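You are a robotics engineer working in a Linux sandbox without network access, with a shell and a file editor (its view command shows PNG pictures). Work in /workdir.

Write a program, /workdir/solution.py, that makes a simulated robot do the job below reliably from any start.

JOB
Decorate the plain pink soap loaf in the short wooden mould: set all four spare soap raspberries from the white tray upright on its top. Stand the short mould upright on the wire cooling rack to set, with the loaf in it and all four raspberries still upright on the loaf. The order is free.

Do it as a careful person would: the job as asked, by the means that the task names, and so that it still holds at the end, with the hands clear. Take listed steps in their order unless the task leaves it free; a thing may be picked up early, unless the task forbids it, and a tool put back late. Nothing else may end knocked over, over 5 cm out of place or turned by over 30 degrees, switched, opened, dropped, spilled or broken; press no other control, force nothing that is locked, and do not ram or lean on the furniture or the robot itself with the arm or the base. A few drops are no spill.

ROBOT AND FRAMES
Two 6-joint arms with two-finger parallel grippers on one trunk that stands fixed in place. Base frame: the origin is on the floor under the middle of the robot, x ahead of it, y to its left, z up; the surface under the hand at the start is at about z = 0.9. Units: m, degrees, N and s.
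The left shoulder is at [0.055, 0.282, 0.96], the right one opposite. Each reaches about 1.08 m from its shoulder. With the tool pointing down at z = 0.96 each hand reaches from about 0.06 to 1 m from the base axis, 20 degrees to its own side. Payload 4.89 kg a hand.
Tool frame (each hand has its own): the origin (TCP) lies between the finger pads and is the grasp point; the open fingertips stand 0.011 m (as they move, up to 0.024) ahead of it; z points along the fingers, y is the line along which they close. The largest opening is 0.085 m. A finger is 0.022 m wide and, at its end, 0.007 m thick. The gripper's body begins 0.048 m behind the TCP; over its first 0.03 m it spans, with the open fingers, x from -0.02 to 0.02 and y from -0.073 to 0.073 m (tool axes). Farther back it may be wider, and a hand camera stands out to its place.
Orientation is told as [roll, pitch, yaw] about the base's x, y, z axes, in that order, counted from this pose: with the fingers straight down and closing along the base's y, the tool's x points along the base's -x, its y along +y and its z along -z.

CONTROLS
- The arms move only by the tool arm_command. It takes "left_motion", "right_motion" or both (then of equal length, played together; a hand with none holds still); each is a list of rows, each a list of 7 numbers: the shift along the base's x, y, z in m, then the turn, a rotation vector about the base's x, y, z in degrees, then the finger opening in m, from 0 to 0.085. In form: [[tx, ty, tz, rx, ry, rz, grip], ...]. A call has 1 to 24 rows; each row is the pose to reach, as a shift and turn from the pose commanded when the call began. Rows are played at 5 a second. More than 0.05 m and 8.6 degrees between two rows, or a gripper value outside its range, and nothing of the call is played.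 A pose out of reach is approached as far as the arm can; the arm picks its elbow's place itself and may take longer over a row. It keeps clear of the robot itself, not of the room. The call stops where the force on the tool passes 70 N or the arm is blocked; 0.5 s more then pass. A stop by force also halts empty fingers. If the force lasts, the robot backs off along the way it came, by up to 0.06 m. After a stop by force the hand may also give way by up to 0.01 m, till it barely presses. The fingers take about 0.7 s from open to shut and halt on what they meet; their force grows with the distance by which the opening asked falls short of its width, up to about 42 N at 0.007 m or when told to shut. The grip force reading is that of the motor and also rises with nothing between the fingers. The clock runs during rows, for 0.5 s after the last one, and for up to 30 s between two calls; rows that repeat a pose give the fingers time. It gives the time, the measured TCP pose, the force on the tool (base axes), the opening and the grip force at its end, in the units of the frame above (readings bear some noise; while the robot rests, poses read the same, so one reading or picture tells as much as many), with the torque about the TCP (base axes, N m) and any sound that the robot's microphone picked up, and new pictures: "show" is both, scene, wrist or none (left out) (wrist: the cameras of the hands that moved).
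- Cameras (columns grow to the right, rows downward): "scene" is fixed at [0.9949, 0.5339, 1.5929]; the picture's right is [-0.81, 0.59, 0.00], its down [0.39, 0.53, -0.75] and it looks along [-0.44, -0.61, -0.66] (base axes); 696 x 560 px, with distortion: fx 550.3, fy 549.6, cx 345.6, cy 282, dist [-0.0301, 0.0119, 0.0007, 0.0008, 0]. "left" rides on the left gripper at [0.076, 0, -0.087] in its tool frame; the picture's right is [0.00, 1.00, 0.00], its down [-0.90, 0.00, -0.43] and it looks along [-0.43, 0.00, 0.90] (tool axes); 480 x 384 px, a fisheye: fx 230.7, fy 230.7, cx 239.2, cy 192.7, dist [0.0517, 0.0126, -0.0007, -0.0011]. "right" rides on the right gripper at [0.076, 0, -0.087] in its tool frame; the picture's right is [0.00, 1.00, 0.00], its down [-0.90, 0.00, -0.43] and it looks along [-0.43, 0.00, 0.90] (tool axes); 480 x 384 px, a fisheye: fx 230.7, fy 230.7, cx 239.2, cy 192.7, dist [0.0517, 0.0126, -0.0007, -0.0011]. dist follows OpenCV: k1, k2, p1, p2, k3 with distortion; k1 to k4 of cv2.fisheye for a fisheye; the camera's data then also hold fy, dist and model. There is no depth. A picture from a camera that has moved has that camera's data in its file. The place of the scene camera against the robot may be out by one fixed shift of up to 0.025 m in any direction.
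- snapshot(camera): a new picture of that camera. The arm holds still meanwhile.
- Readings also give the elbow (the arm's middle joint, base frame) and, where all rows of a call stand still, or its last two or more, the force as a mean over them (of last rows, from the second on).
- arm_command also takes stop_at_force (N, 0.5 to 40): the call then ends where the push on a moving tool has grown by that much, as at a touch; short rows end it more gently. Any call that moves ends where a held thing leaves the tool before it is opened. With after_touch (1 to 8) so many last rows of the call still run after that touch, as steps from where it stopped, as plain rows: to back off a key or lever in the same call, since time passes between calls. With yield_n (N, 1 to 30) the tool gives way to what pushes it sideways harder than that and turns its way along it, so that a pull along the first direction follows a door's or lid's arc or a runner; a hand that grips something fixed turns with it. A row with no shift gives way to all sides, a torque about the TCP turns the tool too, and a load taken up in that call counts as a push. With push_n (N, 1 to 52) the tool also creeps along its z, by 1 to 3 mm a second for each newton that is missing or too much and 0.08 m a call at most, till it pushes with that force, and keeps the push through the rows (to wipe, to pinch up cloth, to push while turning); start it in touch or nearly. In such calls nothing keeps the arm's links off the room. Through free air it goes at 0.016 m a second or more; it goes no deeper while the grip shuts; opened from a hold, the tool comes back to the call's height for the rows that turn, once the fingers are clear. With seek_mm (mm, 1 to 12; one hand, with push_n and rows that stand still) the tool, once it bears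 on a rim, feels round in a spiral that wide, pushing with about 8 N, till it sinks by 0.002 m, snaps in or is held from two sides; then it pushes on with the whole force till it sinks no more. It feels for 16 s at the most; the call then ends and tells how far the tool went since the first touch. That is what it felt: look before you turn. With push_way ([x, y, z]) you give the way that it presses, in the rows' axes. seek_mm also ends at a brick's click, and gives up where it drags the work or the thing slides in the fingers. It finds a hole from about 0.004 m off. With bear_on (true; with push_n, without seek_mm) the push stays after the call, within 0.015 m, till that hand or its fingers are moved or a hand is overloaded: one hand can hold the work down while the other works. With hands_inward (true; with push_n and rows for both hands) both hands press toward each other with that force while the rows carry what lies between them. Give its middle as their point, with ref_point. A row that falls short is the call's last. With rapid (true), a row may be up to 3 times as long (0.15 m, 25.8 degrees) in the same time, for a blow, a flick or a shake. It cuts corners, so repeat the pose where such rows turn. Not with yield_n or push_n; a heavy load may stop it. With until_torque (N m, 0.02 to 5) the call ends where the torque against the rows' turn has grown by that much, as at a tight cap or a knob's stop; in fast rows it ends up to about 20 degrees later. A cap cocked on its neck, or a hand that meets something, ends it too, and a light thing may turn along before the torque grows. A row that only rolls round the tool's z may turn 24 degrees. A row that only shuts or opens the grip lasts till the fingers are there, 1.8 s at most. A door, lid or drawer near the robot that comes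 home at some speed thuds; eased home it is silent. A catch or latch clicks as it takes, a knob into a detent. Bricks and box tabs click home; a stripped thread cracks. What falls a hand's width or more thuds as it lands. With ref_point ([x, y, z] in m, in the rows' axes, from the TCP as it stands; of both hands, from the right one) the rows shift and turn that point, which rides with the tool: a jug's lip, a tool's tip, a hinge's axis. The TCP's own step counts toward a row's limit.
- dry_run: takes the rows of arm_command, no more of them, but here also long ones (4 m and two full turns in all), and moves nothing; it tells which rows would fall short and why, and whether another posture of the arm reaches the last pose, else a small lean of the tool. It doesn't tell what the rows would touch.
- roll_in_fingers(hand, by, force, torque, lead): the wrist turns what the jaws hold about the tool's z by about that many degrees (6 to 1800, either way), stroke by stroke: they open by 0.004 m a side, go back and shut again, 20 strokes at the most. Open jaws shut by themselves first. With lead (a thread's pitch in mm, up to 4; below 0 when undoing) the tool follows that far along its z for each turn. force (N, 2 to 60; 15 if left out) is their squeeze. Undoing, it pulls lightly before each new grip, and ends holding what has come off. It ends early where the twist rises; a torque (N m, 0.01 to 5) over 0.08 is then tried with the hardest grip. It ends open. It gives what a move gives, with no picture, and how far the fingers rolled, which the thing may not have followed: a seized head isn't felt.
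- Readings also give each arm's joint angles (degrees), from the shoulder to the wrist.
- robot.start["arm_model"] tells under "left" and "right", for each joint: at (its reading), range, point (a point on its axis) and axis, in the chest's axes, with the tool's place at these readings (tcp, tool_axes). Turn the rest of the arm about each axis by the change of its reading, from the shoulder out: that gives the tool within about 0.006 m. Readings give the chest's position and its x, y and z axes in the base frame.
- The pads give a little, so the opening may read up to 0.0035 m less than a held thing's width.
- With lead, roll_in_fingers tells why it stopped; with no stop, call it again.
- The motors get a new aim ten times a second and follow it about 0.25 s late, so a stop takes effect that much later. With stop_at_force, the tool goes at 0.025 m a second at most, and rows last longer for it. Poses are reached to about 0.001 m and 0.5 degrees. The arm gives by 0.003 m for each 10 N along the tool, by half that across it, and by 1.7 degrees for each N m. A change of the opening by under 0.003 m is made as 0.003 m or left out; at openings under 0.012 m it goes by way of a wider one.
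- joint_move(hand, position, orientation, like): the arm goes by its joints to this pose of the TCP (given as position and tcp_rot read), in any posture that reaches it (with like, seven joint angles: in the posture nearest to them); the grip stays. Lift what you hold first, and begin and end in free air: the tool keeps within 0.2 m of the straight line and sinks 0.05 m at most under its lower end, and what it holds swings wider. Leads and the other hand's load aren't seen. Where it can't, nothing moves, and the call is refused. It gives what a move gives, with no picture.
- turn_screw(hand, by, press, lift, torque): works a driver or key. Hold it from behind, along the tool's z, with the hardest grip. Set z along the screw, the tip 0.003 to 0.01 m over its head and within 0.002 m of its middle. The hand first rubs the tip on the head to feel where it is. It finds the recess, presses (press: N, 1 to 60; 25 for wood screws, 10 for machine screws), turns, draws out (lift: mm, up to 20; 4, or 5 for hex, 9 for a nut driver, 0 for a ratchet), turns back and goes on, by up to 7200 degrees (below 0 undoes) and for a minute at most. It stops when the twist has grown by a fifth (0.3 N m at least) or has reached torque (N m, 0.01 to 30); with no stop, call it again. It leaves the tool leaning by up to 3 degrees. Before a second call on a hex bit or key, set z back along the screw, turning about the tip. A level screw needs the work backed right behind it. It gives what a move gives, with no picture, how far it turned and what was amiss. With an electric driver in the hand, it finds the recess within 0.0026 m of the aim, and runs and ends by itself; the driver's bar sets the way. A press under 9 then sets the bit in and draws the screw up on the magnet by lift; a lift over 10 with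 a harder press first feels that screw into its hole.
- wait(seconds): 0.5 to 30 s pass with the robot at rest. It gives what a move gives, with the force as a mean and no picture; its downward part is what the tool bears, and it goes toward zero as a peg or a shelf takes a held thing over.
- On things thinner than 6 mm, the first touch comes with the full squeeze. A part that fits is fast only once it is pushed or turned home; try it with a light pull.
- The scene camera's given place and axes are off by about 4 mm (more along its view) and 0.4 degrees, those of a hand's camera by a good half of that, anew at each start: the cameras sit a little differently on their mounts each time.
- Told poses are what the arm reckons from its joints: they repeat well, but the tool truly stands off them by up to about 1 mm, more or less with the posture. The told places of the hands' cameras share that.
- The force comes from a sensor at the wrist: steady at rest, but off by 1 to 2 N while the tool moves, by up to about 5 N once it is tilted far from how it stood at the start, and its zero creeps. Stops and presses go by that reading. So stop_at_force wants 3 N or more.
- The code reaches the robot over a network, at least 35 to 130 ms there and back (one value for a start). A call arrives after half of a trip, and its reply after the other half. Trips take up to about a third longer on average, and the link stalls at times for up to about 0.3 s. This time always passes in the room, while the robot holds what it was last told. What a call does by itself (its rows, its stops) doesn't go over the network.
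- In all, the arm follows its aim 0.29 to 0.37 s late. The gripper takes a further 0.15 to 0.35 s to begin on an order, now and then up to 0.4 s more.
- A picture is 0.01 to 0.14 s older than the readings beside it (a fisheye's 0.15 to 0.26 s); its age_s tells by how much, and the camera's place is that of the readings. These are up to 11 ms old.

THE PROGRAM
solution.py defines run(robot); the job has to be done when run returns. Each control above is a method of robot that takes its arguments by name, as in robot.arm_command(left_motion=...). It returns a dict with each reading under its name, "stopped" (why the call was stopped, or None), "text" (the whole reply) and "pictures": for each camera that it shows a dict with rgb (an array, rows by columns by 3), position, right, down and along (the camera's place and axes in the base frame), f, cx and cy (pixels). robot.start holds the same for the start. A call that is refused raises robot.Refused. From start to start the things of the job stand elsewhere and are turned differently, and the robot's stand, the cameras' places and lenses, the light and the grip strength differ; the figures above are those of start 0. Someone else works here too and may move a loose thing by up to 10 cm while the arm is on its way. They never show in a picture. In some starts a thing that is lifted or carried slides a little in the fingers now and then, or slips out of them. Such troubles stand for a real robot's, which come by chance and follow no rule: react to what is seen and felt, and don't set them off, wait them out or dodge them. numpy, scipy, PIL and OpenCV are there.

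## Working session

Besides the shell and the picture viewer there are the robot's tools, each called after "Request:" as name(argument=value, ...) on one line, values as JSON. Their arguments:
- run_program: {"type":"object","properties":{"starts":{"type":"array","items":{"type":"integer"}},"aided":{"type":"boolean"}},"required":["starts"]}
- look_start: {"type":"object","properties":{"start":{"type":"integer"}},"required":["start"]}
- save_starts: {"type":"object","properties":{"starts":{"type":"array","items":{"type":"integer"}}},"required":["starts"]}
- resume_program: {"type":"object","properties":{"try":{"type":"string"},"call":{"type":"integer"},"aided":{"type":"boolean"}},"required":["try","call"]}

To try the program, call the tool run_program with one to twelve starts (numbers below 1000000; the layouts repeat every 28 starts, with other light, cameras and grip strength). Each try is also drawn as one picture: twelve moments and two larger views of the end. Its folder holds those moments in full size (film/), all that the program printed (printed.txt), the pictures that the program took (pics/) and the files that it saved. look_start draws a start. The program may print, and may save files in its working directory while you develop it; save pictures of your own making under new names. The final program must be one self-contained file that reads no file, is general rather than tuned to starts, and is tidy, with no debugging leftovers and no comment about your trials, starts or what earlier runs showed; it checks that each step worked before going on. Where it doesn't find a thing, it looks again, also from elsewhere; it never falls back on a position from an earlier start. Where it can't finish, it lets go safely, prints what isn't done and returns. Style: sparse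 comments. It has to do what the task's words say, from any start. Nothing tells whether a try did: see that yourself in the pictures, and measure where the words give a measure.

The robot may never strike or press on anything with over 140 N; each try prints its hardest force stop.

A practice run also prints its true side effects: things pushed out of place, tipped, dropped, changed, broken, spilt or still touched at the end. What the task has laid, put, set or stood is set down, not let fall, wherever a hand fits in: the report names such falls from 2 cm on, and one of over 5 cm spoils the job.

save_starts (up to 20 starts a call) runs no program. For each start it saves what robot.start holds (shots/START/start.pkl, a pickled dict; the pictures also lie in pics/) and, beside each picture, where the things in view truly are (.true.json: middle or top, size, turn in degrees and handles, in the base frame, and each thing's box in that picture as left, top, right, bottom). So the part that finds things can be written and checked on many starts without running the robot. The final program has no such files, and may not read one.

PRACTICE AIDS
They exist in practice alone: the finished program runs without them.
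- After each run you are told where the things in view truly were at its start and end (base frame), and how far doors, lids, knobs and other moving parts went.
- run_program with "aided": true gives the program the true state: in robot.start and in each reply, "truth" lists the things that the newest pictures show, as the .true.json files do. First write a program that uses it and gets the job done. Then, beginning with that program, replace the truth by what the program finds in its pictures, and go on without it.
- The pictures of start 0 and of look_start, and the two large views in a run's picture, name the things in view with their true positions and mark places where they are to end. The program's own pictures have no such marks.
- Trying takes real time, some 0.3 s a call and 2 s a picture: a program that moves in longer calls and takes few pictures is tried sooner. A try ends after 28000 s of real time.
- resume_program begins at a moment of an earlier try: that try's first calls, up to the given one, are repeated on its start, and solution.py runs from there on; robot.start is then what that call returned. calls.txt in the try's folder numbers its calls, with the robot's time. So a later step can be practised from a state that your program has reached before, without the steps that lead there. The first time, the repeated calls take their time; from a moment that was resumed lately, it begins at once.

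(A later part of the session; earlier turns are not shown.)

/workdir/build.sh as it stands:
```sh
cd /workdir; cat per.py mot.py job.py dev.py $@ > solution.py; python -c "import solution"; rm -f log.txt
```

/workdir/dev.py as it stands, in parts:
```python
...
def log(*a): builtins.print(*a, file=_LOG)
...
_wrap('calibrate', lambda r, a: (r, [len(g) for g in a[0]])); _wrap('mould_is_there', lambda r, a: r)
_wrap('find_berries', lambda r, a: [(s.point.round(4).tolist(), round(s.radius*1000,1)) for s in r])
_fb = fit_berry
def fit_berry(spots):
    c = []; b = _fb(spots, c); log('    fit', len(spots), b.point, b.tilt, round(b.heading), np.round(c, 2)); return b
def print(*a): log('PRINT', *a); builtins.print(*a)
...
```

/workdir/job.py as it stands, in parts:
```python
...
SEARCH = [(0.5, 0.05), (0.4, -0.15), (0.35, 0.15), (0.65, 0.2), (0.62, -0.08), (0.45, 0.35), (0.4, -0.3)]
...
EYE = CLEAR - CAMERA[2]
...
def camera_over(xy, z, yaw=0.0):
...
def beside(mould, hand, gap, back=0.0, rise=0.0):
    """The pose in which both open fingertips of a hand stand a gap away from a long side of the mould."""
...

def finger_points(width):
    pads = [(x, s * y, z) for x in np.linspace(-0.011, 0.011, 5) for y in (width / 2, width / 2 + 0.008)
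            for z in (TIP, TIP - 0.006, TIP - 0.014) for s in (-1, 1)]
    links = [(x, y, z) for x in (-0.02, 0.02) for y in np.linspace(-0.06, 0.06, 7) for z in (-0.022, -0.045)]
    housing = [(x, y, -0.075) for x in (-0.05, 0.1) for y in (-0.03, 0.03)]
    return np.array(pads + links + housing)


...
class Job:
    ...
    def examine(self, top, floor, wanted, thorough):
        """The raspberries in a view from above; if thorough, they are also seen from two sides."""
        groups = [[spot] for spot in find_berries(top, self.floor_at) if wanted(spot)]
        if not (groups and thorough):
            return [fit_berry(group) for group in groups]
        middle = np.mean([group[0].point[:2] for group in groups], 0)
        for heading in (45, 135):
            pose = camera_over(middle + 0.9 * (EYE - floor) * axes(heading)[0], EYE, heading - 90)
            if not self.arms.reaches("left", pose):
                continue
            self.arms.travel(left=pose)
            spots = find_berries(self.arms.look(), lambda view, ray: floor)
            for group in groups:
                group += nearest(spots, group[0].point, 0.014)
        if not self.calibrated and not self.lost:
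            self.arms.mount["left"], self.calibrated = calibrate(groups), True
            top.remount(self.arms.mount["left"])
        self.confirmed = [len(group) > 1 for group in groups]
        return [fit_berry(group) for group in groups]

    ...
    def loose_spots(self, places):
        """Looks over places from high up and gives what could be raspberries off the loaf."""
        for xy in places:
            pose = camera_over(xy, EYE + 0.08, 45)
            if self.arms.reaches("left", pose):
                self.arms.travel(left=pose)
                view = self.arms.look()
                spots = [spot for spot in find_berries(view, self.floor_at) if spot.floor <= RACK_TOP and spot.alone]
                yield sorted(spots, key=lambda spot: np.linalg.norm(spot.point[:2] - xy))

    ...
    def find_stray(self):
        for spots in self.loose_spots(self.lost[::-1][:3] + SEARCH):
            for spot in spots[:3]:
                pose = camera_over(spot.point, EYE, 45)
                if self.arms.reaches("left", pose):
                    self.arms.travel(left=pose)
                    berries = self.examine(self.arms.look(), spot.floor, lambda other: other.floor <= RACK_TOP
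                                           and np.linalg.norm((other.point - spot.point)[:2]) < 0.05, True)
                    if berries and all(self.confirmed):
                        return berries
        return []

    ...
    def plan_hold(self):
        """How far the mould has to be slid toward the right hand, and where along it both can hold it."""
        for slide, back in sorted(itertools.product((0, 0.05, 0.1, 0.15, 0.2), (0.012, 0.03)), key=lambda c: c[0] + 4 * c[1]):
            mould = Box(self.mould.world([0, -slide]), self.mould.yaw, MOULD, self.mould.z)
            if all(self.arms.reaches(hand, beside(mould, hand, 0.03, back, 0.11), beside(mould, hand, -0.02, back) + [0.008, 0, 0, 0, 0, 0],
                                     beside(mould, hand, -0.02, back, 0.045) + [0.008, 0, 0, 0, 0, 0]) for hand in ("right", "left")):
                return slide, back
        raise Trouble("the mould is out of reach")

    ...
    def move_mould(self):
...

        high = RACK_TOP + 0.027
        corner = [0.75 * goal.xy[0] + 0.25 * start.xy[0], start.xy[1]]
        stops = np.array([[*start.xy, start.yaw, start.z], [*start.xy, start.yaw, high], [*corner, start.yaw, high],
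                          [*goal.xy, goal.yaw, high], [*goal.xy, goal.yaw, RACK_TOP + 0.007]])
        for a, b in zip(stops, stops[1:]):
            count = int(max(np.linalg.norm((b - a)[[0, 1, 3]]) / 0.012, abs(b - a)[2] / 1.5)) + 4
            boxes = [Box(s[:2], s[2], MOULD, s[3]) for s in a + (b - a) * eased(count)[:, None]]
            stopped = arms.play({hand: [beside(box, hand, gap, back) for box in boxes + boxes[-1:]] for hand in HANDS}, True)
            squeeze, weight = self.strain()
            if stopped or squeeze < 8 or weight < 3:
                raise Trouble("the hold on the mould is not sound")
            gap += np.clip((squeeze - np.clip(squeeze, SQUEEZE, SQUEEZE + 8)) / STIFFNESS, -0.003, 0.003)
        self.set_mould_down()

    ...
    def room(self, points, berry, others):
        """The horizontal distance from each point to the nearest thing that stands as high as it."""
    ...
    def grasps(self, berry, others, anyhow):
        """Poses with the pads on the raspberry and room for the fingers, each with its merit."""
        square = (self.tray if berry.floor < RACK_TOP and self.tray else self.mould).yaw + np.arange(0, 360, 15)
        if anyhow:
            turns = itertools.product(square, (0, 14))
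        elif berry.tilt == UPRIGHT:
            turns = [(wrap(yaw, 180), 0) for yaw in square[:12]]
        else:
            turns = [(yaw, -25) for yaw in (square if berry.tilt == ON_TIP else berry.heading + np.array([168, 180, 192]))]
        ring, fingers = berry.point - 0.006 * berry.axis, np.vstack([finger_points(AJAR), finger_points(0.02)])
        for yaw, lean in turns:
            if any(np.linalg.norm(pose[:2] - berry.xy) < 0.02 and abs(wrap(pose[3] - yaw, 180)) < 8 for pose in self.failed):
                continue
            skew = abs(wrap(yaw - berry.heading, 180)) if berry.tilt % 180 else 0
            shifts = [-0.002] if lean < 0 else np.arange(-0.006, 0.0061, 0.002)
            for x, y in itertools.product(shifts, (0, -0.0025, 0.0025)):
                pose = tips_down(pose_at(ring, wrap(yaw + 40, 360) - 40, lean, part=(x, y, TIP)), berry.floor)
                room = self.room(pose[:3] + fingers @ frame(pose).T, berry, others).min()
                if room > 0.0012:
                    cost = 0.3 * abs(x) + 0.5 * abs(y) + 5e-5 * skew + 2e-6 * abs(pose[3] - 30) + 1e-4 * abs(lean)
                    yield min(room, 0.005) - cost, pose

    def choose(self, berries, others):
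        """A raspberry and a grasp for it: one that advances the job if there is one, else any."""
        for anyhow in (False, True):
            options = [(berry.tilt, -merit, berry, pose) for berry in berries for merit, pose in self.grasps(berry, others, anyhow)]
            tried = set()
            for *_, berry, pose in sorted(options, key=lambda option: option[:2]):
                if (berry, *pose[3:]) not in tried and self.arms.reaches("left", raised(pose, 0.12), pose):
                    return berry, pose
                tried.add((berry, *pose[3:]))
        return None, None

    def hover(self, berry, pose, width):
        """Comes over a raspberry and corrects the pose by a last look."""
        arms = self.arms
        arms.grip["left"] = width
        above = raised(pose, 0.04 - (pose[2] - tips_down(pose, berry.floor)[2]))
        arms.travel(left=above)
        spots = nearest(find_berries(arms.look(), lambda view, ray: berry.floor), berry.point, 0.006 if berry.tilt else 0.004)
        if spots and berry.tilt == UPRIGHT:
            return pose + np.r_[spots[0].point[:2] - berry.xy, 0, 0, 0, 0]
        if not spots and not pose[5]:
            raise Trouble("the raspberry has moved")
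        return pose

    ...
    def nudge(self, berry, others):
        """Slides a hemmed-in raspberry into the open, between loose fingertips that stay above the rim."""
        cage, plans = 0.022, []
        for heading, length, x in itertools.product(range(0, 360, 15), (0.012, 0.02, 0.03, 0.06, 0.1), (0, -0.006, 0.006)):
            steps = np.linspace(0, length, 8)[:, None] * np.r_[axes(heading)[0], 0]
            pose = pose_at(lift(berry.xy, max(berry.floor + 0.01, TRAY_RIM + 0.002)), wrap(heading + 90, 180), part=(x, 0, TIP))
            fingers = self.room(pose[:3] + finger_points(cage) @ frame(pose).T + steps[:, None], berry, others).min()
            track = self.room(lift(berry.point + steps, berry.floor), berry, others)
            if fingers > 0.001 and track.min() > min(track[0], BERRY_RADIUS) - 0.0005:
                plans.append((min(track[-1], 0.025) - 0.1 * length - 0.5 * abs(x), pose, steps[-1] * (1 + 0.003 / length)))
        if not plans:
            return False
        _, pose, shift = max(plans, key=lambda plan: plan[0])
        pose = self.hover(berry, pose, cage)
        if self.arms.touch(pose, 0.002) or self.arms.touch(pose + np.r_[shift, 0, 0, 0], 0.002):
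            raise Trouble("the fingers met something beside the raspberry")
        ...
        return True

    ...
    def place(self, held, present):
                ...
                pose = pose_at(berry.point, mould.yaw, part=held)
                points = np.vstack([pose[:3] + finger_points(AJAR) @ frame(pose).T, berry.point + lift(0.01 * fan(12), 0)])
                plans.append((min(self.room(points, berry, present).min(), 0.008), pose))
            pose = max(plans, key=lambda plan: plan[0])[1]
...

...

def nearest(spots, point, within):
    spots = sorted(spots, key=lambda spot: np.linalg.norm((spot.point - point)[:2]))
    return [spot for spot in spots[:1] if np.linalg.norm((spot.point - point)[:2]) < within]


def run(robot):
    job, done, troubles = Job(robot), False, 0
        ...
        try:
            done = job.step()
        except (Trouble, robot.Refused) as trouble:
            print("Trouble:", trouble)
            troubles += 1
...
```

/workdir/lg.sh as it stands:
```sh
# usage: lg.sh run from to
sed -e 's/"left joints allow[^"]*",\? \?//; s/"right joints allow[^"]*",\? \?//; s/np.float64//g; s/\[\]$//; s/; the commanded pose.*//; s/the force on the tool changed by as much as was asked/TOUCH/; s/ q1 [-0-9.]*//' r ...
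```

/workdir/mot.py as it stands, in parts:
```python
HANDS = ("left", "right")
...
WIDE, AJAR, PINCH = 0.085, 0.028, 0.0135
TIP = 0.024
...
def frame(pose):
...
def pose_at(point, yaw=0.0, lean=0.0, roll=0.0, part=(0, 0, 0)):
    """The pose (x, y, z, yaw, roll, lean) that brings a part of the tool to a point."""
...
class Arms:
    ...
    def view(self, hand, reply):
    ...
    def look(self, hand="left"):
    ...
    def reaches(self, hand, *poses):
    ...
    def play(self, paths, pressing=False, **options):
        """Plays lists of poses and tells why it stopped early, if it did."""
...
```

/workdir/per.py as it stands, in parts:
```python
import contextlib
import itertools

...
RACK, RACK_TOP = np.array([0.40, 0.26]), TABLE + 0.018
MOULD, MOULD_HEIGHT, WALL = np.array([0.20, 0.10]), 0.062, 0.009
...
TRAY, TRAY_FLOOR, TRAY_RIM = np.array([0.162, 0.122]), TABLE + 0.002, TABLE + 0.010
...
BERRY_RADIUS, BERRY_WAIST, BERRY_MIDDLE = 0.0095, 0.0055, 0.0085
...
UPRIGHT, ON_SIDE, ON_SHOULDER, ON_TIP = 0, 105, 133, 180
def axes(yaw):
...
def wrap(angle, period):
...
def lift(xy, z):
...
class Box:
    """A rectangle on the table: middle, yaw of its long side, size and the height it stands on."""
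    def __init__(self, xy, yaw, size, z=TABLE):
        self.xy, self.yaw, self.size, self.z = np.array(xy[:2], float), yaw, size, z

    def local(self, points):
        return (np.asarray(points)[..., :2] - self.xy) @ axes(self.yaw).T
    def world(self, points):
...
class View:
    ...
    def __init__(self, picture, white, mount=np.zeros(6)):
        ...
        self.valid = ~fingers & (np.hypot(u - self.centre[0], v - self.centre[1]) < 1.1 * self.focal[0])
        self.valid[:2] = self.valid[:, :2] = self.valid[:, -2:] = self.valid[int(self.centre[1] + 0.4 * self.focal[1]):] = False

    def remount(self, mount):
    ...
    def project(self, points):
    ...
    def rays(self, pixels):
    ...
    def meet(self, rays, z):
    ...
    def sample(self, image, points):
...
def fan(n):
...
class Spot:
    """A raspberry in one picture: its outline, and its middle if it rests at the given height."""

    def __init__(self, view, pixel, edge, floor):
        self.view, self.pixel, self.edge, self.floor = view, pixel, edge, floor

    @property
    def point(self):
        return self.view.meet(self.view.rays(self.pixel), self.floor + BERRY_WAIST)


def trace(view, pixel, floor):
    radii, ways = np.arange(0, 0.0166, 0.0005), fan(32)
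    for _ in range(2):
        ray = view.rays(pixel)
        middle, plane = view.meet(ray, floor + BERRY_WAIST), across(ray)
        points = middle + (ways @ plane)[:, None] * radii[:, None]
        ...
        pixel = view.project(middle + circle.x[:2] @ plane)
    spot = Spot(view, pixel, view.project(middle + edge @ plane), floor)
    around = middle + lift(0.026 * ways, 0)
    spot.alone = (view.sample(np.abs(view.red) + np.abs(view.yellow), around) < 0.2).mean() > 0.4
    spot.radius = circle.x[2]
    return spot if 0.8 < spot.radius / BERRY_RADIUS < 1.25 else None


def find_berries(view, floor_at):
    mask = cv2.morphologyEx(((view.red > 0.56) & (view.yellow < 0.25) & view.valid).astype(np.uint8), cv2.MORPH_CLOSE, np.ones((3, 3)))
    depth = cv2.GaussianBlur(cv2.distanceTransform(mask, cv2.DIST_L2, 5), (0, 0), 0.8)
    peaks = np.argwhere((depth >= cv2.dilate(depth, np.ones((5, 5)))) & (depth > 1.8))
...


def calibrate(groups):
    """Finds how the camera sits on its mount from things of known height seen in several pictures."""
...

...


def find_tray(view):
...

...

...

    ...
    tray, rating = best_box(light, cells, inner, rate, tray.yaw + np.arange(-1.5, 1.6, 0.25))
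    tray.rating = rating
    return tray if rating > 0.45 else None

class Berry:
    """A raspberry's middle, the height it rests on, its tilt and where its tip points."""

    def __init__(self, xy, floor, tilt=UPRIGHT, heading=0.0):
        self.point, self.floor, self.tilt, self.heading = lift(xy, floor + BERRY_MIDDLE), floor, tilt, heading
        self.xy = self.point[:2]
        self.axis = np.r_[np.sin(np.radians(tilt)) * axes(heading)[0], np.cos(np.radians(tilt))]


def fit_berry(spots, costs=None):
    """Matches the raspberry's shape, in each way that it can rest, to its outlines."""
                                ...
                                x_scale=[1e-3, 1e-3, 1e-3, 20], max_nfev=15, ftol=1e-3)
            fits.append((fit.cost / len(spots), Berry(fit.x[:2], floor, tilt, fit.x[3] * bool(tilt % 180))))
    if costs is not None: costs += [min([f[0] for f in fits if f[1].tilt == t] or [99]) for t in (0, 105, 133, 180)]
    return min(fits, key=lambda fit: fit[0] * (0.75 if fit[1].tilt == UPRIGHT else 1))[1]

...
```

View /workdir/pics/m.jpg

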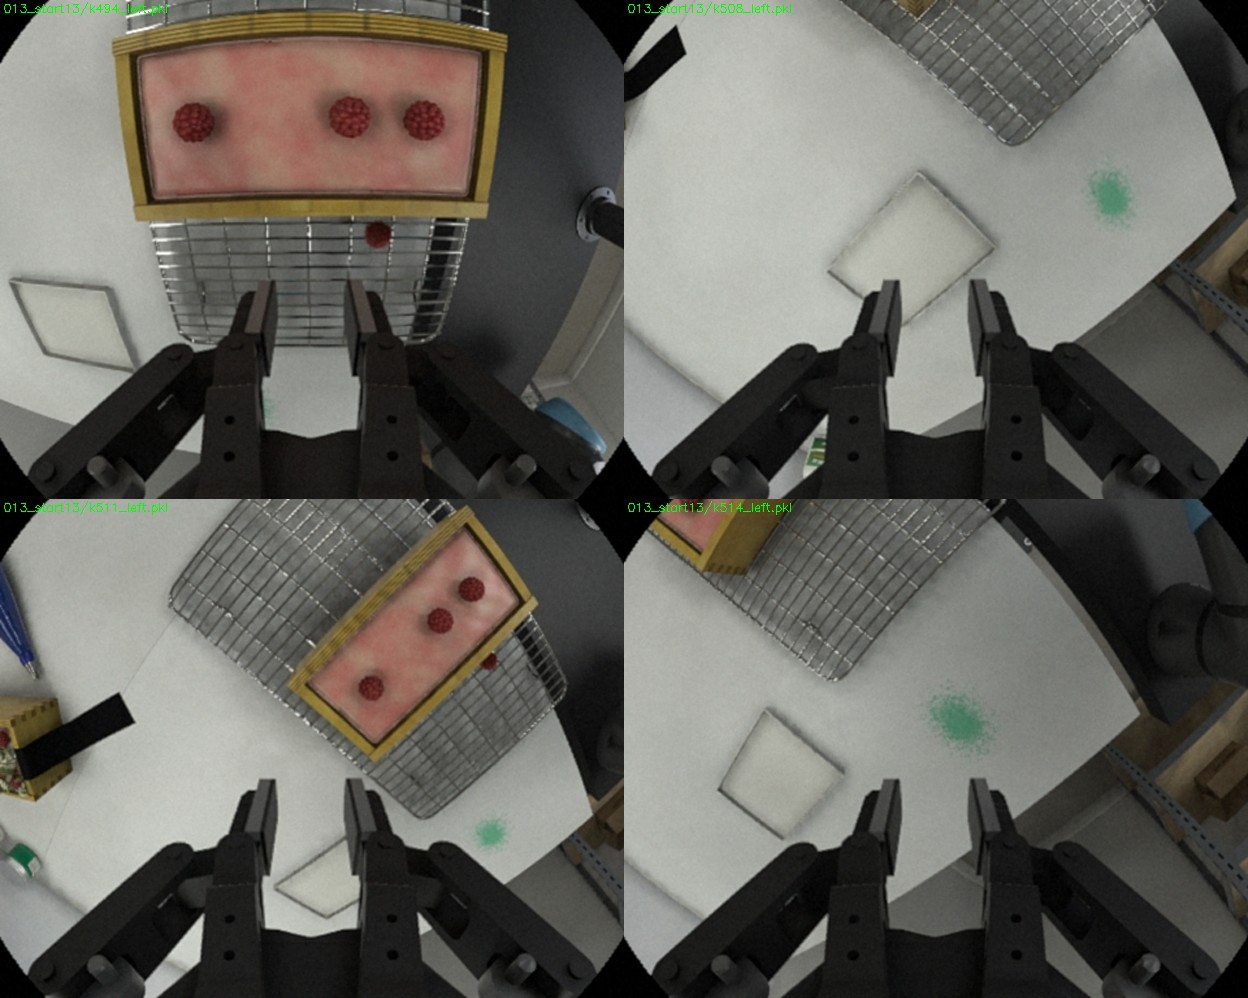

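```bash
cd /workdir && mkdir -p bak && cp per.py mot.py job.py dev.py bak/ && python - <<'EOF'
import re
def sub(fn, pairs):
    s = open(fn).read()
    for a, b in pairs:
        assert s.count(a) == 1, (fn, a, s.count(a))
        s = s.replace(a, b)
    open(fn, 'w').write(s)

sub('per.py', [
('import contextlib\n', '''"""Stands the short soap mould on the cooling rack, then sets the four raspberries upright on its loaf.

Everything is found with the hand cameras. Lengths are in metres and angles in degrees, in the base frame.
"""
import contextlib
'''),
('''        self.xy, self.yaw, self.size, self.z = np.array(xy[:2], float), yaw, size, z
''', '''        self.xy, self.yaw, self.size, self.z = np.array(xy[:2], float), yaw, size, z
        self.seen = 0.0  # the share of its outline that was in sight
'''),
('''        self.valid[:2] = self.valid[:, :2] = self.valid[:, -2:] = self.valid[int(self.centre[1] + 0.4 * self.focal[1]):] = False
''', '''        self.valid &= (v >= 2) & (v < int(self.centre[1] + 0.4 * self.focal[1])) & (u >= 2) & (u < u.max() - 1)
'''),
('''    def __init__(self, view, pixel, edge, floor):
        self.view, self.pixel, self.edge, self.floor = view, pixel, edge, floor

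    @property
    def point(self):
        return self.view.meet(self.view.rays(self.pixel), self.floor + BERRY_WAIST)
''', '''    def __init__(self, view, pixel, edge, floor):
        self.view, self.pixel, self.edge, self.floor = view, pixel, edge, floor

    @property
    def point(self):
        return self.view.meet(self.view.rays(self.pixel), self.floor + BERRY_WAIST)

    def is_loose(self):
        """Whether it lies on something colourless, unlike the raspberries that decorate a loaf."""
        tint = np.abs(self.view.red) + np.abs(self.view.yellow)
        around = self.point + lift(0.026 * fan(32), 0)
        return self.floor <= RACK_TOP and (self.view.sample(tint, around) < 0.2).mean() > 0.4
'''),
('''    spot = Spot(view, pixel, view.project(middle + edge @ plane), floor)
    around = middle + lift(0.026 * ways, 0)
    spot.alone = (view.sample(np.abs(view.red) + np.abs(view.yellow), around) < 0.2).mean() > 0.4
    spot.radius = circle.x[2]
    return spot if 0.8 < spot.radius / BERRY_RADIUS < 1.25 else None
''', '''    if not 0.8 < circle.x[2] / BERRY_RADIUS < 1.25:
        return None
    return Spot(view, pixel, view.project(middle + edge @ plane), floor)
'''),
('''    mask = cv2.morphologyEx(((view.red > 0.56) & (view.yellow < 0.25) & view.valid).astype(np.uint8), cv2.MORPH_CLOSE, np.ones((3, 3)))
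''', '''    mask = ((view.red > 0.56) & (view.yellow < 0.25) & view.valid).astype(np.uint8)
    mask = cv2.morphologyEx(mask, cv2.MORPH_CLOSE, np.ones((3, 3)))
'''),
('''    tray.rating = rating
''', ''),
('''    """A raspberry's middle, the height it rests on, its tilt and where its tip points."""

    def __init__(self, xy, floor, tilt=UPRIGHT, heading=0.0):
        self.point, self.floor, self.tilt, self.heading = lift(xy, floor + BERRY_MIDDLE), floor, tilt, heading
        self.xy = self.point[:2]
''', '''    """A raspberry's middle, the height it rests on, its tilt, where its tip points and how many views show it."""

    def __init__(self, xy, floor, tilt=UPRIGHT, heading=0.0, views=0):
        self.point, self.floor, self.tilt, self.heading = lift(xy, floor + BERRY_MIDDLE), floor, tilt, heading
        self.xy, self.views = self.point[:2], views
'''),
('def fit_berry(spots, costs=None):', 'def fit_berry(spots):'),
('''            fits.append((fit.cost / len(spots), Berry(fit.x[:2], floor, tilt, fit.x[3] * bool(tilt % 180))))
    if costs is not None: costs += [min([f[0] for f in fits if f[1].tilt == t] or [99]) for t in (0, 105, 133, 180)]
''', '''            fits.append((fit.cost, Berry(fit.x[:2], floor, tilt, fit.x[3] * bool(tilt % 180), len(spots))))
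'''),
('''def calibrate(groups):''', '''def nearest(spots, point, within):
    spots = sorted(spots, key=lambda spot: np.linalg.norm((spot.point - point)[:2]))
    return [spot for spot in spots[:1] if np.linalg.norm((spot.point - point)[:2]) < within]


def calibrate(groups):'''),
])

sub('job.py', [
('''        self.confirmed = [len(group) > 1 for group in groups]
''', ''),
('''                spots = [spot for spot in find_berries(view, self.floor_at) if spot.floor <= RACK_TOP and spot.alone]
''', '''                spots = filter(Spot.is_loose, find_berries(view, self.floor_at))
'''),
('''        for spots in self.loose_spots(self.lost[::-1][:3] + SEARCH):
''', '''        around = self.mould.world([(0, 0.09), (0.13, 0), (0, -0.09), (-0.13, 0)])
        for spots in self.loose_spots([*self.lost[::-1][:3], *around, *SEARCH]):
'''),
('''                    if berries and all(self.confirmed):
''', '''                    if berries and all(berry.views > 1 for berry in berries):
'''),
('''def nearest(spots, point, within):
    spots = sorted(spots, key=lambda spot: np.linalg.norm((spot.point - point)[:2]))
    return [spot for spot in spots[:1] if np.linalg.norm((spot.point - point)[:2]) < within]


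''', ''),
('''        for slide, back in sorted(itertools.product((0, 0.05, 0.1, 0.15, 0.2), (0.012, 0.03)), key=lambda c: c[0] + 4 * c[1]):
            mould = Box(self.mould.world([0, -slide]), self.mould.yaw, MOULD, self.mould.z)
            if all(self.arms.reaches(hand, beside(mould, hand, 0.03, back, 0.11), beside(mould, hand, -0.02, back) + [0.008, 0, 0, 0, 0, 0],
                                     beside(mould, hand, -0.02, back, 0.045) + [0.008, 0, 0, 0, 0, 0]) for hand in ("right", "left")):
                return slide, back
''', '''        choices = itertools.product((0, 0.05, 0.1, 0.15, 0.2), (0.012, 0.03))
        stages = [(0.03, 0.11), (-0.02, 0), (-0.02, 0.045)]
        for slide, back in sorted(choices, key=lambda choice: choice[0] + 4 * choice[1]):
            farther = Box(self.mould.world([0, -slide]) + [0.008, 0], self.mould.yaw, MOULD, self.mould.z)
            if all(self.arms.reaches(hand, *(beside(farther, hand, gap, back, rise) for gap, rise in stages))
                   for hand in HANDS[::-1]):
                return slide, back
'''),
])

sub('dev.py', [
("[(s.point.round(4).tolist(), round(s.radius*1000,1)) for s in r]", "[s.point.round(4).tolist() for s in r]"),
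("    c = []; b = _fb(spots, c); log('    fit', len(spots), b.point, b.tilt, round(b.heading), np.round(c, 2)); return b",
 "    b = _fb(spots); log('    fit', len(spots), b.point, b.tilt, round(b.heading)); return b"),
])
EOF
awk 'length>120{print FILENAME": "FNR": "length}' per.py mot.py job.py; cat rep.py
```

```text
job.py: 216: 124
job.py: 246: 125
job.py: 283: 123
job.py: 286: 125
job.py: 300: 132
job.py: 314: 126
job.py: 334: 123
job.py: 336: 128
job.py: 340: 123
job.py: 402: 123
import sys,glob,re,json,os
for d in sorted(glob.glob(f'runs/{sys.argv[1]}_*')):
    L=open(d+'/log.txt').read().split('\n')
    lean=sorted(set(re.findall(r"the \w+ [\w ]+ (?:leant|struck|hit|touched)[^']*",'\n'.join(L))))
    other=set()
    for l in L:
        m=re.search(r'q1 [-0-9.]+ (\[.*)$',l)
        if m:
            for x in eval(m.group(1)):
                if 'changed by as much' not in x: other.add(re.sub(r'row \d+','row N',x)[:90])
    q=[float(re.search(r'q1 (\S+)',l).group(1)) for l in L if re.search(r' r \[.*q1',l)]
    odd=[l.strip()[:70] for l in L if l.strip().startswith('fit') and l.split(']')[1].split()[0]!='0']
    print(d[5:],'minq1',min(q),'nudge',sum('nudge' in l for l in L)//4,'aside',sum('free_place' in l and 'snap' in l for l in L),lean,other)
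    for o in odd: print('    ',o)
    for i,l in enumerate(L):
        if 'PRINT Trouble' in l:
            j=i-1
            while not re.match(r'\d+ t=',L[j]): j-=1
            print('   !',l[15:60],'|',L[j][:75])
```

```bash
cd /workdir && python - <<'EOF'
def sub(fn, pairs):
    s = open(fn).read()
    for a, b in pairs:
        assert s.count(a) == 1, (fn, a, s.count(a))
        s = s.replace(a, b)
    open(fn, 'w').write(s)
sub('job.py', [
('''        for heading in (45, 135):
            pose = camera_over(middle + 0.9 * (EYE - floor) * axes(heading)[0], EYE, heading - 90)
            if not self.arms.reaches("left", pose):
                continue
''', '''        for heading in (45, 135, 0, -45, 200):
            if heading not in (45, 135) and min(map(len, groups)) > 1:
                break
            pose = camera_over(middle + 0.9 * (EYE - floor) * axes(heading)[0], EYE, heading - 90)
            if not self.arms.reaches("left", pose):
                continue
'''),
('''            stopped = arms.play({hand: [beside(box, hand, gap, back) for box in boxes + boxes[-1:]] for hand in HANDS}, True)
''', '''            paths = {hand: [beside(box, hand, gap, back) for box in boxes + boxes[-1:]] for hand in HANDS}
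            stopped = arms.play(paths, pressing=True)
'''),
('''            turns = [(yaw, -25) for yaw in (square if berry.tilt == ON_TIP else berry.heading + np.array([168, 180, 192]))]
''', '''            behind = berry.heading + np.array([168, 180, 192])
            turns = [(yaw, -25) for yaw in (square if berry.tilt == ON_TIP else behind)]
'''),
('''        for yaw, lean in turns:
            if any(np.linalg.norm(pose[:2] - berry.xy) < 0.02 and abs(wrap(pose[3] - yaw, 180)) < 8 for pose in self.failed):
''', '''        failed = [pose[3] for pose in self.failed if np.linalg.norm(pose[:2] - berry.xy) < 0.02]
        for yaw, lean in turns:
            if any(abs(wrap(other - yaw, 180)) < 8 for other in failed):
'''),
('''            options = [(berry.tilt, -merit, berry, pose) for berry in berries for merit, pose in self.grasps(berry, others, anyhow)]
''', '''            options = [(berry.tilt, -merit, berry, pose)
                       for berry in berries for merit, pose in self.grasps(berry, others, anyhow)]
'''),
('''        spots = nearest(find_berries(arms.look(), lambda view, ray: berry.floor), berry.point, 0.006 if berry.tilt else 0.004)
''', '''        spots = find_berries(arms.look(), lambda view, ray: berry.floor)
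        spots = nearest(spots, berry.point, 0.006 if berry.tilt else 0.004)
'''),
('''        cage, plans = 0.022, []
        for heading, length, x in itertools.product(range(0, 360, 15), (0.012, 0.02, 0.03, 0.06, 0.1), (0, -0.006, 0.006)):
''', '''        cage, tips, plans = 0.022, lift(berry.xy, max(berry.floor + 0.01, TRAY_RIM + 0.002)), []
        lengths = (0.012, 0.02, 0.03, 0.06, 0.1)
        for heading, length, x in itertools.product(range(0, 360, 15), lengths, (0, -0.006, 0.006)):
'''),
('''            pose = pose_at(lift(berry.xy, max(berry.floor + 0.01, TRAY_RIM + 0.002)), wrap(heading + 90, 180), part=(x, 0, TIP))
''', '''            pose = pose_at(tips, wrap(heading + 90, 180), part=(x, 0, TIP))
'''),
('''                plans.append((min(track[-1], 0.025) - 0.1 * length - 0.5 * abs(x), pose, steps[-1] * (1 + 0.003 / length)))
''', '''                merit = min(track[-1], 0.025) - 0.1 * length - 0.5 * abs(x)
                plans.append((merit, pose, steps[-1] * (1 + 0.003 / length)))
'''),
('''                points = np.vstack([pose[:3] + finger_points(AJAR) @ frame(pose).T, berry.point + lift(0.01 * fan(12), 0)])
''', '''                points = np.vstack([fingers_at(pose, AJAR), berry.point + lift(0.01 * fan(12), 0)])
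'''),
('''def finger_points(width):
''', '''def fingers_at(pose, width):
    """Points that outline the gripper."""
'''),
('''    return np.array(pads + links + housing)
''', '''    return pose[:3] + np.array(pads + links + housing) @ frame(pose).T
'''),
('''        ring, fingers = berry.point - 0.006 * berry.axis, np.vstack([finger_points(AJAR), finger_points(0.02)])
''', '''        ring = berry.point - 0.006 * berry.axis
'''),
('''                room = self.room(pose[:3] + fingers @ frame(pose).T, berry, others).min()
''', '''                room = self.room(np.vstack([fingers_at(pose, AJAR), fingers_at(pose, 0.02)]), berry, others).min()
'''),
('''            fingers = self.room(pose[:3] + finger_points(cage) @ frame(pose).T + steps[:, None], berry, others).min()
''', '''            fingers = self.room(fingers_at(pose, cage) + steps[:, None], berry, others).min()
'''),
('''        except (Trouble, robot.Refused) as trouble:
''', '''        except (Trouble, robot.Refused, ValueError, cv2.error) as trouble:
'''),
])
EOF
awk 'length>120{print FILENAME": "FNR": "length}' per.py mot.py job.py; grep -n finger_points job.py; python -m pyflakes solution.py 2>/dev/null | head; sh build.sh drop.py
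```

```text
job.py: 219: 124
```

```bash
cd /workdir && sed -n 215,222p job.py && python - <<'EOF'
s=open('job.py').read()
a='''        stops = np.array([[*start.xy, start.yaw, start.z], [*start.xy, start.yaw, high], [*corner, start.yaw, high],
'''
print(a in s)
EOF
```

```text
        """The mould's place on the rack, chosen so that the right shoulder does not swing against the rack."""
        rack = self.rack
        yaw = max(wrap(rack.yaw, 90), 0)
        slack = np.maximum((RACK - MOULD @ np.abs(axes(yaw - rack.yaw))) / 2 - 0.04, 0)
        return Box(rack.world(np.clip(rack.local(np.maximum(rack.xy, [0.42, -0.08])), -slack, slack)), yaw, MOULD, RACK_TOP)

    def move_mould(self):
        arms = self.arms
True
```

```bash
cd /workdir && python - <<'EOF'
s=open('job.py').read()
a='''        return Box(rack.world(np.clip(rack.local(np.maximum(rack.xy, [0.42, -0.08])), -slack, slack)), yaw, MOULD, RACK_TOP)
'''
b='''        shift = np.clip(rack.local(np.maximum(rack.xy, [0.42, -0.08])), -slack, slack)
        return Box(rack.world(shift), yaw, MOULD, RACK_TOP)
'''
assert a in s
open('job.py','w').write(s.replace(a,b))
EOF
sh build.sh drop.py
```

```text
(no output)
```

Request:
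run_program(starts=[13,41,20], aided=true)

```text
start 13: the program ran to its end; ended at 921 s after 495 calls; force stops 0; side effects: none; picture: runs/014_start13/film.png
truly, at the start (base frame, m): spare soap raspberry middle [0.692, 0.116, 0.91], turned -49.0 degrees; top of the plain soap loaf top [0.85, 0.177, 0.956], turned 4.0 degrees; spare soap raspberry middle [0.681, 0.186, 0.91], turned -63.0 degrees; spare soap raspberry middle [0.592, 0.133, 0.91], turned 90.0 degrees; spare soap raspberry middle [0.641, 0.12, 0.91], turned 61.0 degrees; short soap mould middle [0.85, 0.177, 0.931], turned 4.0 degrees; drying rack top [0.35, -0.076, 0.918], turned -88.0 degrees; cooling rack middle [0.35, -0.076, 0.909], turned -88.0 degrees; embed tray middle [0.63, 0.137, 0.905], turned -90.0 degrees
truly, at the end (base frame, m): spare soap raspberry middle [0.402, -0.077, 0.983], turned 84.0 degrees; top of the plain soap loaf top [0.344, -0.08, 0.974], turned 2.0 degrees; spare soap raspberry middle [0.289, -0.082, 0.983], turned 24.0 degrees; spare soap raspberry middle [0.326, -0.081, 0.983], turned -84.0 degrees; spare soap raspberry middle [0.364, -0.079, 0.983], turned -95.0 degrees; short soap mould middle [0.344, -0.08, 0.949], turned 2.0 degrees; drying rack top [0.35, -0.076, 0.918], turned -88.0 degrees; embed tray middle [0.63, 0.137, 0.905], turned -90.0 degrees; soap raspberry middle [0.718, -0.337, 0.984], turned -51.0 degrees
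truly, parts that move: alcohol spray trigger turns from 0 (shut) to 20 (open) degrees: -0 at the start, -0 to -0 on the way, -0 at the end; top left unit drawer slides from 0 (shut) to 475 (open) mm: 0 at the start, 0 to 0 on the way, 0 at the end; second left unit drawer slides from 0 (shut) to 475 (open) mm: 0 at the start, 0 to 0 on the way, 0 at the end
Trouble: dropped on purpose
Trouble: dropped on purpose
Trouble: a move stopped: stopped in row 5 (left hand): the held thing left the tool; the commanded pose is now the measured one
Trouble: dropped on purpose
Trouble: a move stopped: stopped in row 5 (left hand): the held thing left the tool; the commanded pose is now the measured one
Done: the mould stands on the rack with four raspberries upright on the loaf.

start 41: the program ran to its end; ended at 1055 s after 548 calls; force stops 0; side effects: none; picture: runs/014_start41/film.png
truly, at the start (base frame, m): spare soap raspberry middle [0.692, 0.116, 0.91], turned -49.0 degrees; top of the plain soap loaf top [0.85, 0.177, 0.956], turned 4.0 degrees; spare soap raspberry middle [0.681, 0.186, 0.91], turned -63.0 degrees; spare soap raspberry middle [0.592, 0.133, 0.91], turned 90.0 degrees; spare soap raspberry middle [0.641, 0.12, 0.91], turned 61.0 degrees; short soap mould middle [0.85, 0.177, 0.931], turned 4.0 degrees; drying rack top [0.35, -0.076, 0.918], turned -88.0 degrees; cooling rack middle [0.35, -0.076, 0.909], turned -88.0 degrees; embed tray middle [0.63, 0.137, 0.905], turned -90.0 degrees; lifting ribbon middle [0.69, -0.276, 0.924], its own corners [[0.717, -0.32, 0.979], [0.75, -0.293, 0.979], [0.626, -0.221, 0.9], [0.608, -0.259, 0.9]], 74% lying open; soap raspberry middle [0.718, -0.337, 0.984], turned -51.0 degrees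; soap raspberry middle [0.759, -0.299, 0.984], turned -51.0 degrees; soap raspberry middle [0.749, -0.347, 0.985], turned -51.0 degrees; plain soap loaf middle [0.85, 0.177, 0.933], turned 4.0 degrees; soap raspberry middle [0.769, -0.326, 0.983], turned -51.0 degrees; leaf nozzle middle [0.669, -0.383, 0.91], turned 67.0 degrees
truly, at the end (base frame, m): spare soap raspberry middle [0.292, -0.084, 0.983], turned 128.0 degrees; top of the plain soap loaf top [0.348, -0.082, 0.974], turned 3.0 degrees; spare soap raspberry middle [0.329, -0.081, 0.983], turned -97.0 degrees; spare soap raspberry middle [0.404, -0.078, 0.983], turned -47.0 degrees; spare soap raspberry middle [0.366, -0.08, 0.983], turned -93.0 degrees; short soap mould middle [0.348, -0.082, 0.949], turned 3.0 degrees; drying rack top [0.35, -0.076, 0.918], turned -88.0 degrees; embed tray middle [0.63, 0.137, 0.905], turned -90.0 degrees; soap raspberry middle [0.718, -0.337, 0.984], turned -51.0 degrees
truly, parts that move: alcohol spray trigger turns from 0 (shut) to 20 (open) degrees: -0 at the start, -0 to -0 on the way, -0 at the end; top left unit drawer slides from 0 (shut) to 475 (open) mm: 0 at the start, 0 to 0 on the way, 0 at the end; second left unit drawer slides from 0 (shut) to 475 (open) mm: 0 at the start, 0 to 0 on the way, 0 at the end
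Trouble: dropped on purpose
Trouble: dropped on purpose
Trouble: dropped on purpose
Trouble: dropped on purpose
Done: the mould stands on the rack with four raspberries upright on the loaf.

start 20: the program ran to its end; ended at 914 s after 478 calls; force stops 0; side effects: none; picture: runs/014_start20/film.png
truly, at the start (base frame, m): spare soap raspberry middle [0.739, 0.084, 0.91], turned 56.0 degrees; top of the plain soap loaf top [0.9, 0.161, 0.956], turned 4.0 degrees; spare soap raspberry middle [0.63, 0.159, 0.91], turned -61.0 degrees; spare soap raspberry middle [0.656, 0.105, 0.91], turned 3.0 degrees; spare soap raspberry middle [0.731, 0.158, 0.91], turned 110.0 degrees; short soap mould middle [0.9, 0.161, 0.931], turned 4.0 degrees; drying rack top [0.45, -0.119, 0.918], turned -90.0 degrees; cooling rack middle [0.45, -0.119, 0.909], turned -90.0 degrees; embed tray middle [0.68, 0.121, 0.905], turned -90.0 degrees; lifting ribbon middle [0.74, -0.276, 0.924], its own corners [[0.767, -0.32, 0.979], [0.8, -0.293, 0.979], [0.676, -0.221, 0.9], [0.658, -0.259, 0.9]], 74% lying open; soap raspberry middle [0.768, -0.337, 0.984], turned -51.0 degrees; soap raspberry middle [0.809, -0.299, 0.984], turned -51.0 degrees
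truly, at the end (base frame, m): spare soap raspberry middle [0.512, -0.08, 0.983], turned -50.0 degrees; top of the plain soap loaf top [0.454, -0.079, 0.974], turned 0.0 degrees; spare soap raspberry middle [0.435, -0.08, 0.983], turned -111.0 degrees; spare soap raspberry middle [0.474, -0.08, 0.983], turned -139.0 degrees; spare soap raspberry middle [0.397, -0.081, 0.983], turned -22.0 degrees; short soap mould middle [0.454, -0.079, 0.949], turned 0.0 degrees; drying rack top [0.45, -0.119, 0.918], turned -90.0 degrees; embed tray middle [0.68, 0.121, 0.905], turned -90.0 degrees
truly, parts that move: alcohol spray trigger turns from 0 (shut) to 20 (open) degrees: -0 at the start, -0 to -0 on the way, -0 at the end; top left unit drawer slides from 0 (shut) to 475 (open) mm: 0 at the start, 0 to 0 on the way, 0 at the end; second left unit drawer slides from 0 (shut) to 475 (open) mm: 0 at the start, 0 to 0 on the way, 0 at the end
Trouble: the left hand fell short of its goal
Trouble: dropped on purpose
Trouble: dropped on purpose
Trouble: dropped on purpose
Trouble: a move stopped: stopped in row 2 (left hand): the held thing left the tool; the commanded pose is now the measured one
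Done: the mould stands on the rack with four raspberries upright on the loaf.
```

```bash
cd /workdir && python rep.py 014 | grep -v "^     fit" | cut -c1-260; n=$(grep -n "fell short" runs/014_start20/log.txt | head -1 | cut -d: -f1); sh lg.sh 014_start20 $((n-14)) $((n+16)) 260
```

```text
014_start13 minq1 -17.6 nudge 0 aside 5 [] {'stopped in row N (left hand): the held thing left the tool; the commanded pose is now the '}
   ! dropped on purpose | 57 t=109.8 fingers<place<step l [0.3629, 0.0059, 0.9518] [0.4, 47.8, 93.2] 
   ! dropped on purpose | 75 t=147.2 fingers<place<step l [0.3265, -0.0894, 1.0067] [-0.3, 54.0, 92.3
   ! a move stopped: stopped in row 5 (left hand): | 129 t=256.9 move<travel<place l [0.6933, 0.1163, 1.0405] [-0.3, 0.0, 0.1] F
   ! dropped on purpose | 157 t=314.0 fingers<place<step l [0.6529, 0.2289, 0.9319] [-0.1, 52.3, 90.2
   ! a move stopped: stopped in row 5 (left hand): | 325 t=623.4 move<pick<step l [0.4885, 0.2381, 0.9555] [-0.2, 0.0, 30.0] F [
014_start20 minq1 -17.9 nudge 1 aside 5 [] {'left hand out of reach, approached as far as the arm can: row N (row N: joint 3 at its end', 'stopped in row N (left hand): the held thing left the tool; the commanded pose is now the '}
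   ! the left hand fell short of its goal | 55 t=104.2 move<travel<place l [0.5943, -0.0543, 1.039] [0.0, 43.0, 3.6] F 
   ! dropped on purpose | 88 t=184.8 fingers<place<step l [0.5112, -0.088, 1.0044] [0.0, 57.0, 90.4] 
   ! dropped on purpose | 145 t=309.7 fingers<place<step l [0.7349, 0.0857, 0.9354] [0.3, 46.2, 134.8
   ! dropped on purpose | 170 t=358.1 fingers<place<step l [0.7414, 0.209, 0.9355] [-0.4, 59.2, 89.3]
   ! a move stopped: stopped in row 2 (left hand): | 391 t=750.6 move<carry<set_aside l [0.3745, 0.2571, 0.9689] [0.2, 0.2, 90.3
014_start41 minq1 -17.9 nudge 0 aside 7 [] set()
   ! dropped on purpose | 58 t=114.5 fingers<place<step l [0.3748, 0.0039, 0.9501] [-0.2, 49.4, 92.9]
   ! dropped on purpose | 77 t=154.0 fingers<place<step l [0.2914, -0.0924, 1.0057] [-0.3, 56.5, 92.8
   ! dropped on purpose | 136 t=279.4 fingers<place<step l [0.5772, 0.1048, 0.9335] [0.9, 57.2, 45.8]
   ! dropped on purpose | 165 t=345.9 fingers<place<step l [0.5744, 0.2341, 0.926] [0.2, 56.6, 90.1] 
    find_tray [0.6808 0.1192] yaw 0.0 z 0.9000 0.00
46 t=85.6 move<travel<hover l [0.6568, 0.1036, 1.0396] [0.0, 0.3, 29.8] F [0.1, -0.4, 0.7] w 0.0279 
47 t=87.6 move<travel<hover l [0.6571, 0.1037, 0.9667] [0.3, -0.1, 29.8] F [0.1, -0.5, 0.2] w 0.0279 
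    find_berries [[0.6569, 0.1033, 0.9075], [0.6311, 0.1577, 0.9075]]
49 t=90.8 touch<come_down<pick l [0.657, 0.1032, 0.9306] [-0.1, -0.4, 30.3] F [0.1, -0.3, 0.5] w 0.0279 
50 t=94.4 touch<come_down<pick l [0.6567, 0.1034, 0.9254] [-0.1, -0.3, 30.3] F [0.1, -0.1, 1.5] w 0.0279 ["stopped in row 15 (left hand): TOUCH
51 t=95.5 move<pick<step l [0.6569, 0.1034, 0.9267] [0.0, 0.3, 29.8] F [-0.3, 0.3, 0.6] w 0.0279 
52 t=97.7 fingers<pick<step l [0.6569, 0.1034, 0.9267] [0.0, 0.3, 29.8] F [0.1, 0.4, 0.1] w 0.0177 
53 t=99.4 move<pick<step l [0.6569, 0.1033, 0.9569] [0.1, 0.3, 29.8] F [0.2, -0.2, -0.1] w 0.0177 
DROP 0 [ 0.5759 -0.0742] 0.1256226994368177 48.542353586905854
54 t=101.1 move<travel<place l [0.6571, 0.1032, 1.0404] [0.1, 0.3, 29.8] F [0.3, -0.2, -0.2] w 0.0177 
55 t=104.2 move<travel<place l [0.5943, -0.0543, 1.039] [0.0, 43.0, 3.6] F [-1.0, -2.4, 0.2] w 0.0177 ['left hand out of reach, approached as far as the arm can: row 12 (row 12: joint 3 at its end (1 is at the shoulder); short by 0.011 m and 3.0 degrees)']
PRINT Trouble: the left hand fell short of its goal
56 t=109.8 touch<recover<_run_code l [0.5948, -0.0543, 0.9921] [0.0, 43.0, 3.6] F [-1.7, -2.5, 0.9] w 0.0177 
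57 t=115.3 touch<recover<_run_code l [0.5943, -0.0541, 0.9443] [0.0, 43.0, 3.6] F [-0.9, -2.3, 0.9] w 0.0177 
58 t=117.1 touch<recover<_run_code l [0.5947, -0.0543, 0.9377] [0.0, 43.0, 3.6] F [-1.0, -2.5, 0.6] w 0.0173 ["stopped in row 6 (left hand): TOUCH
59 t=119.0 fingers<let_go<recover l [0.5946, -0.0543, 0.9377] [0.0, 43.0, 3.6] F [-1.4, -2.7, 0.1] w 0.0299 
60 t=120.7 move<let_go<recover l [0.5947, -0.0543, 0.9675] [0.0, 43.0, 3.6] F [-0.8, -2.1, -0.2] w 0.0299 
61 t=122.3 move<travel<recover l [0.5949, -0.0542, 1.0405] [0.0, 42.9, 3.6] F [-1.5, -2.3, 0.3] w 0.0299 
61 t=122.3 move<travel<recover r [0.4696, -0.4101, 1.3509] [-0.4, -0.1, 0.2] F [-0.4, -1.3, 0.1] w 0.0853 
62 t=123.4 move<travel<recover l [0.5948, -0.0541, 1.0401] [0.0, 42.9, 3.6] F [-0.9, -2.3, 0.2] w 0.0299 
62 t=123.4 move<travel<recover r [0.4697, -0.4101, 1.3509] [-0.4, -0.1, 0.2] F [-0.4, -1.5, 0.4] w 0.0853 
63 t=128.9 move<travel<read_loaf l [0.4534, -0.0049, 1.0395] [-0.1, 0.5, 89.8] F [-0.2, -1.1, 0.4] w 0.0299 
63 t=128.9 move<travel<read_loaf r [0.4698, -0.4102, 1.3502] [-0.4, -0.1, 0.2] F [-0.7, -0.8, 0.5] w 0.0853 
    find_mould [ 0.4551 -0.0803] yaw 0.4 z 0.9168 1.00
    find_berries [[0.6266, -0.0492, 0.9055], [0.74, 0.082, 0.9075], [0.7315, 0.1561, 0.9075]]
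65 t=132.4 move<travel<read_tray l [0.6806, 0.1952, 1.0404] [0.0, -0.1, 90.2] F [-0.2, -0.8, 0.3] w 0.0299 
```

```bash
cd /workdir && sh build.sh && grep -c "dropped on purpose" solution.py
```

```text
0
```

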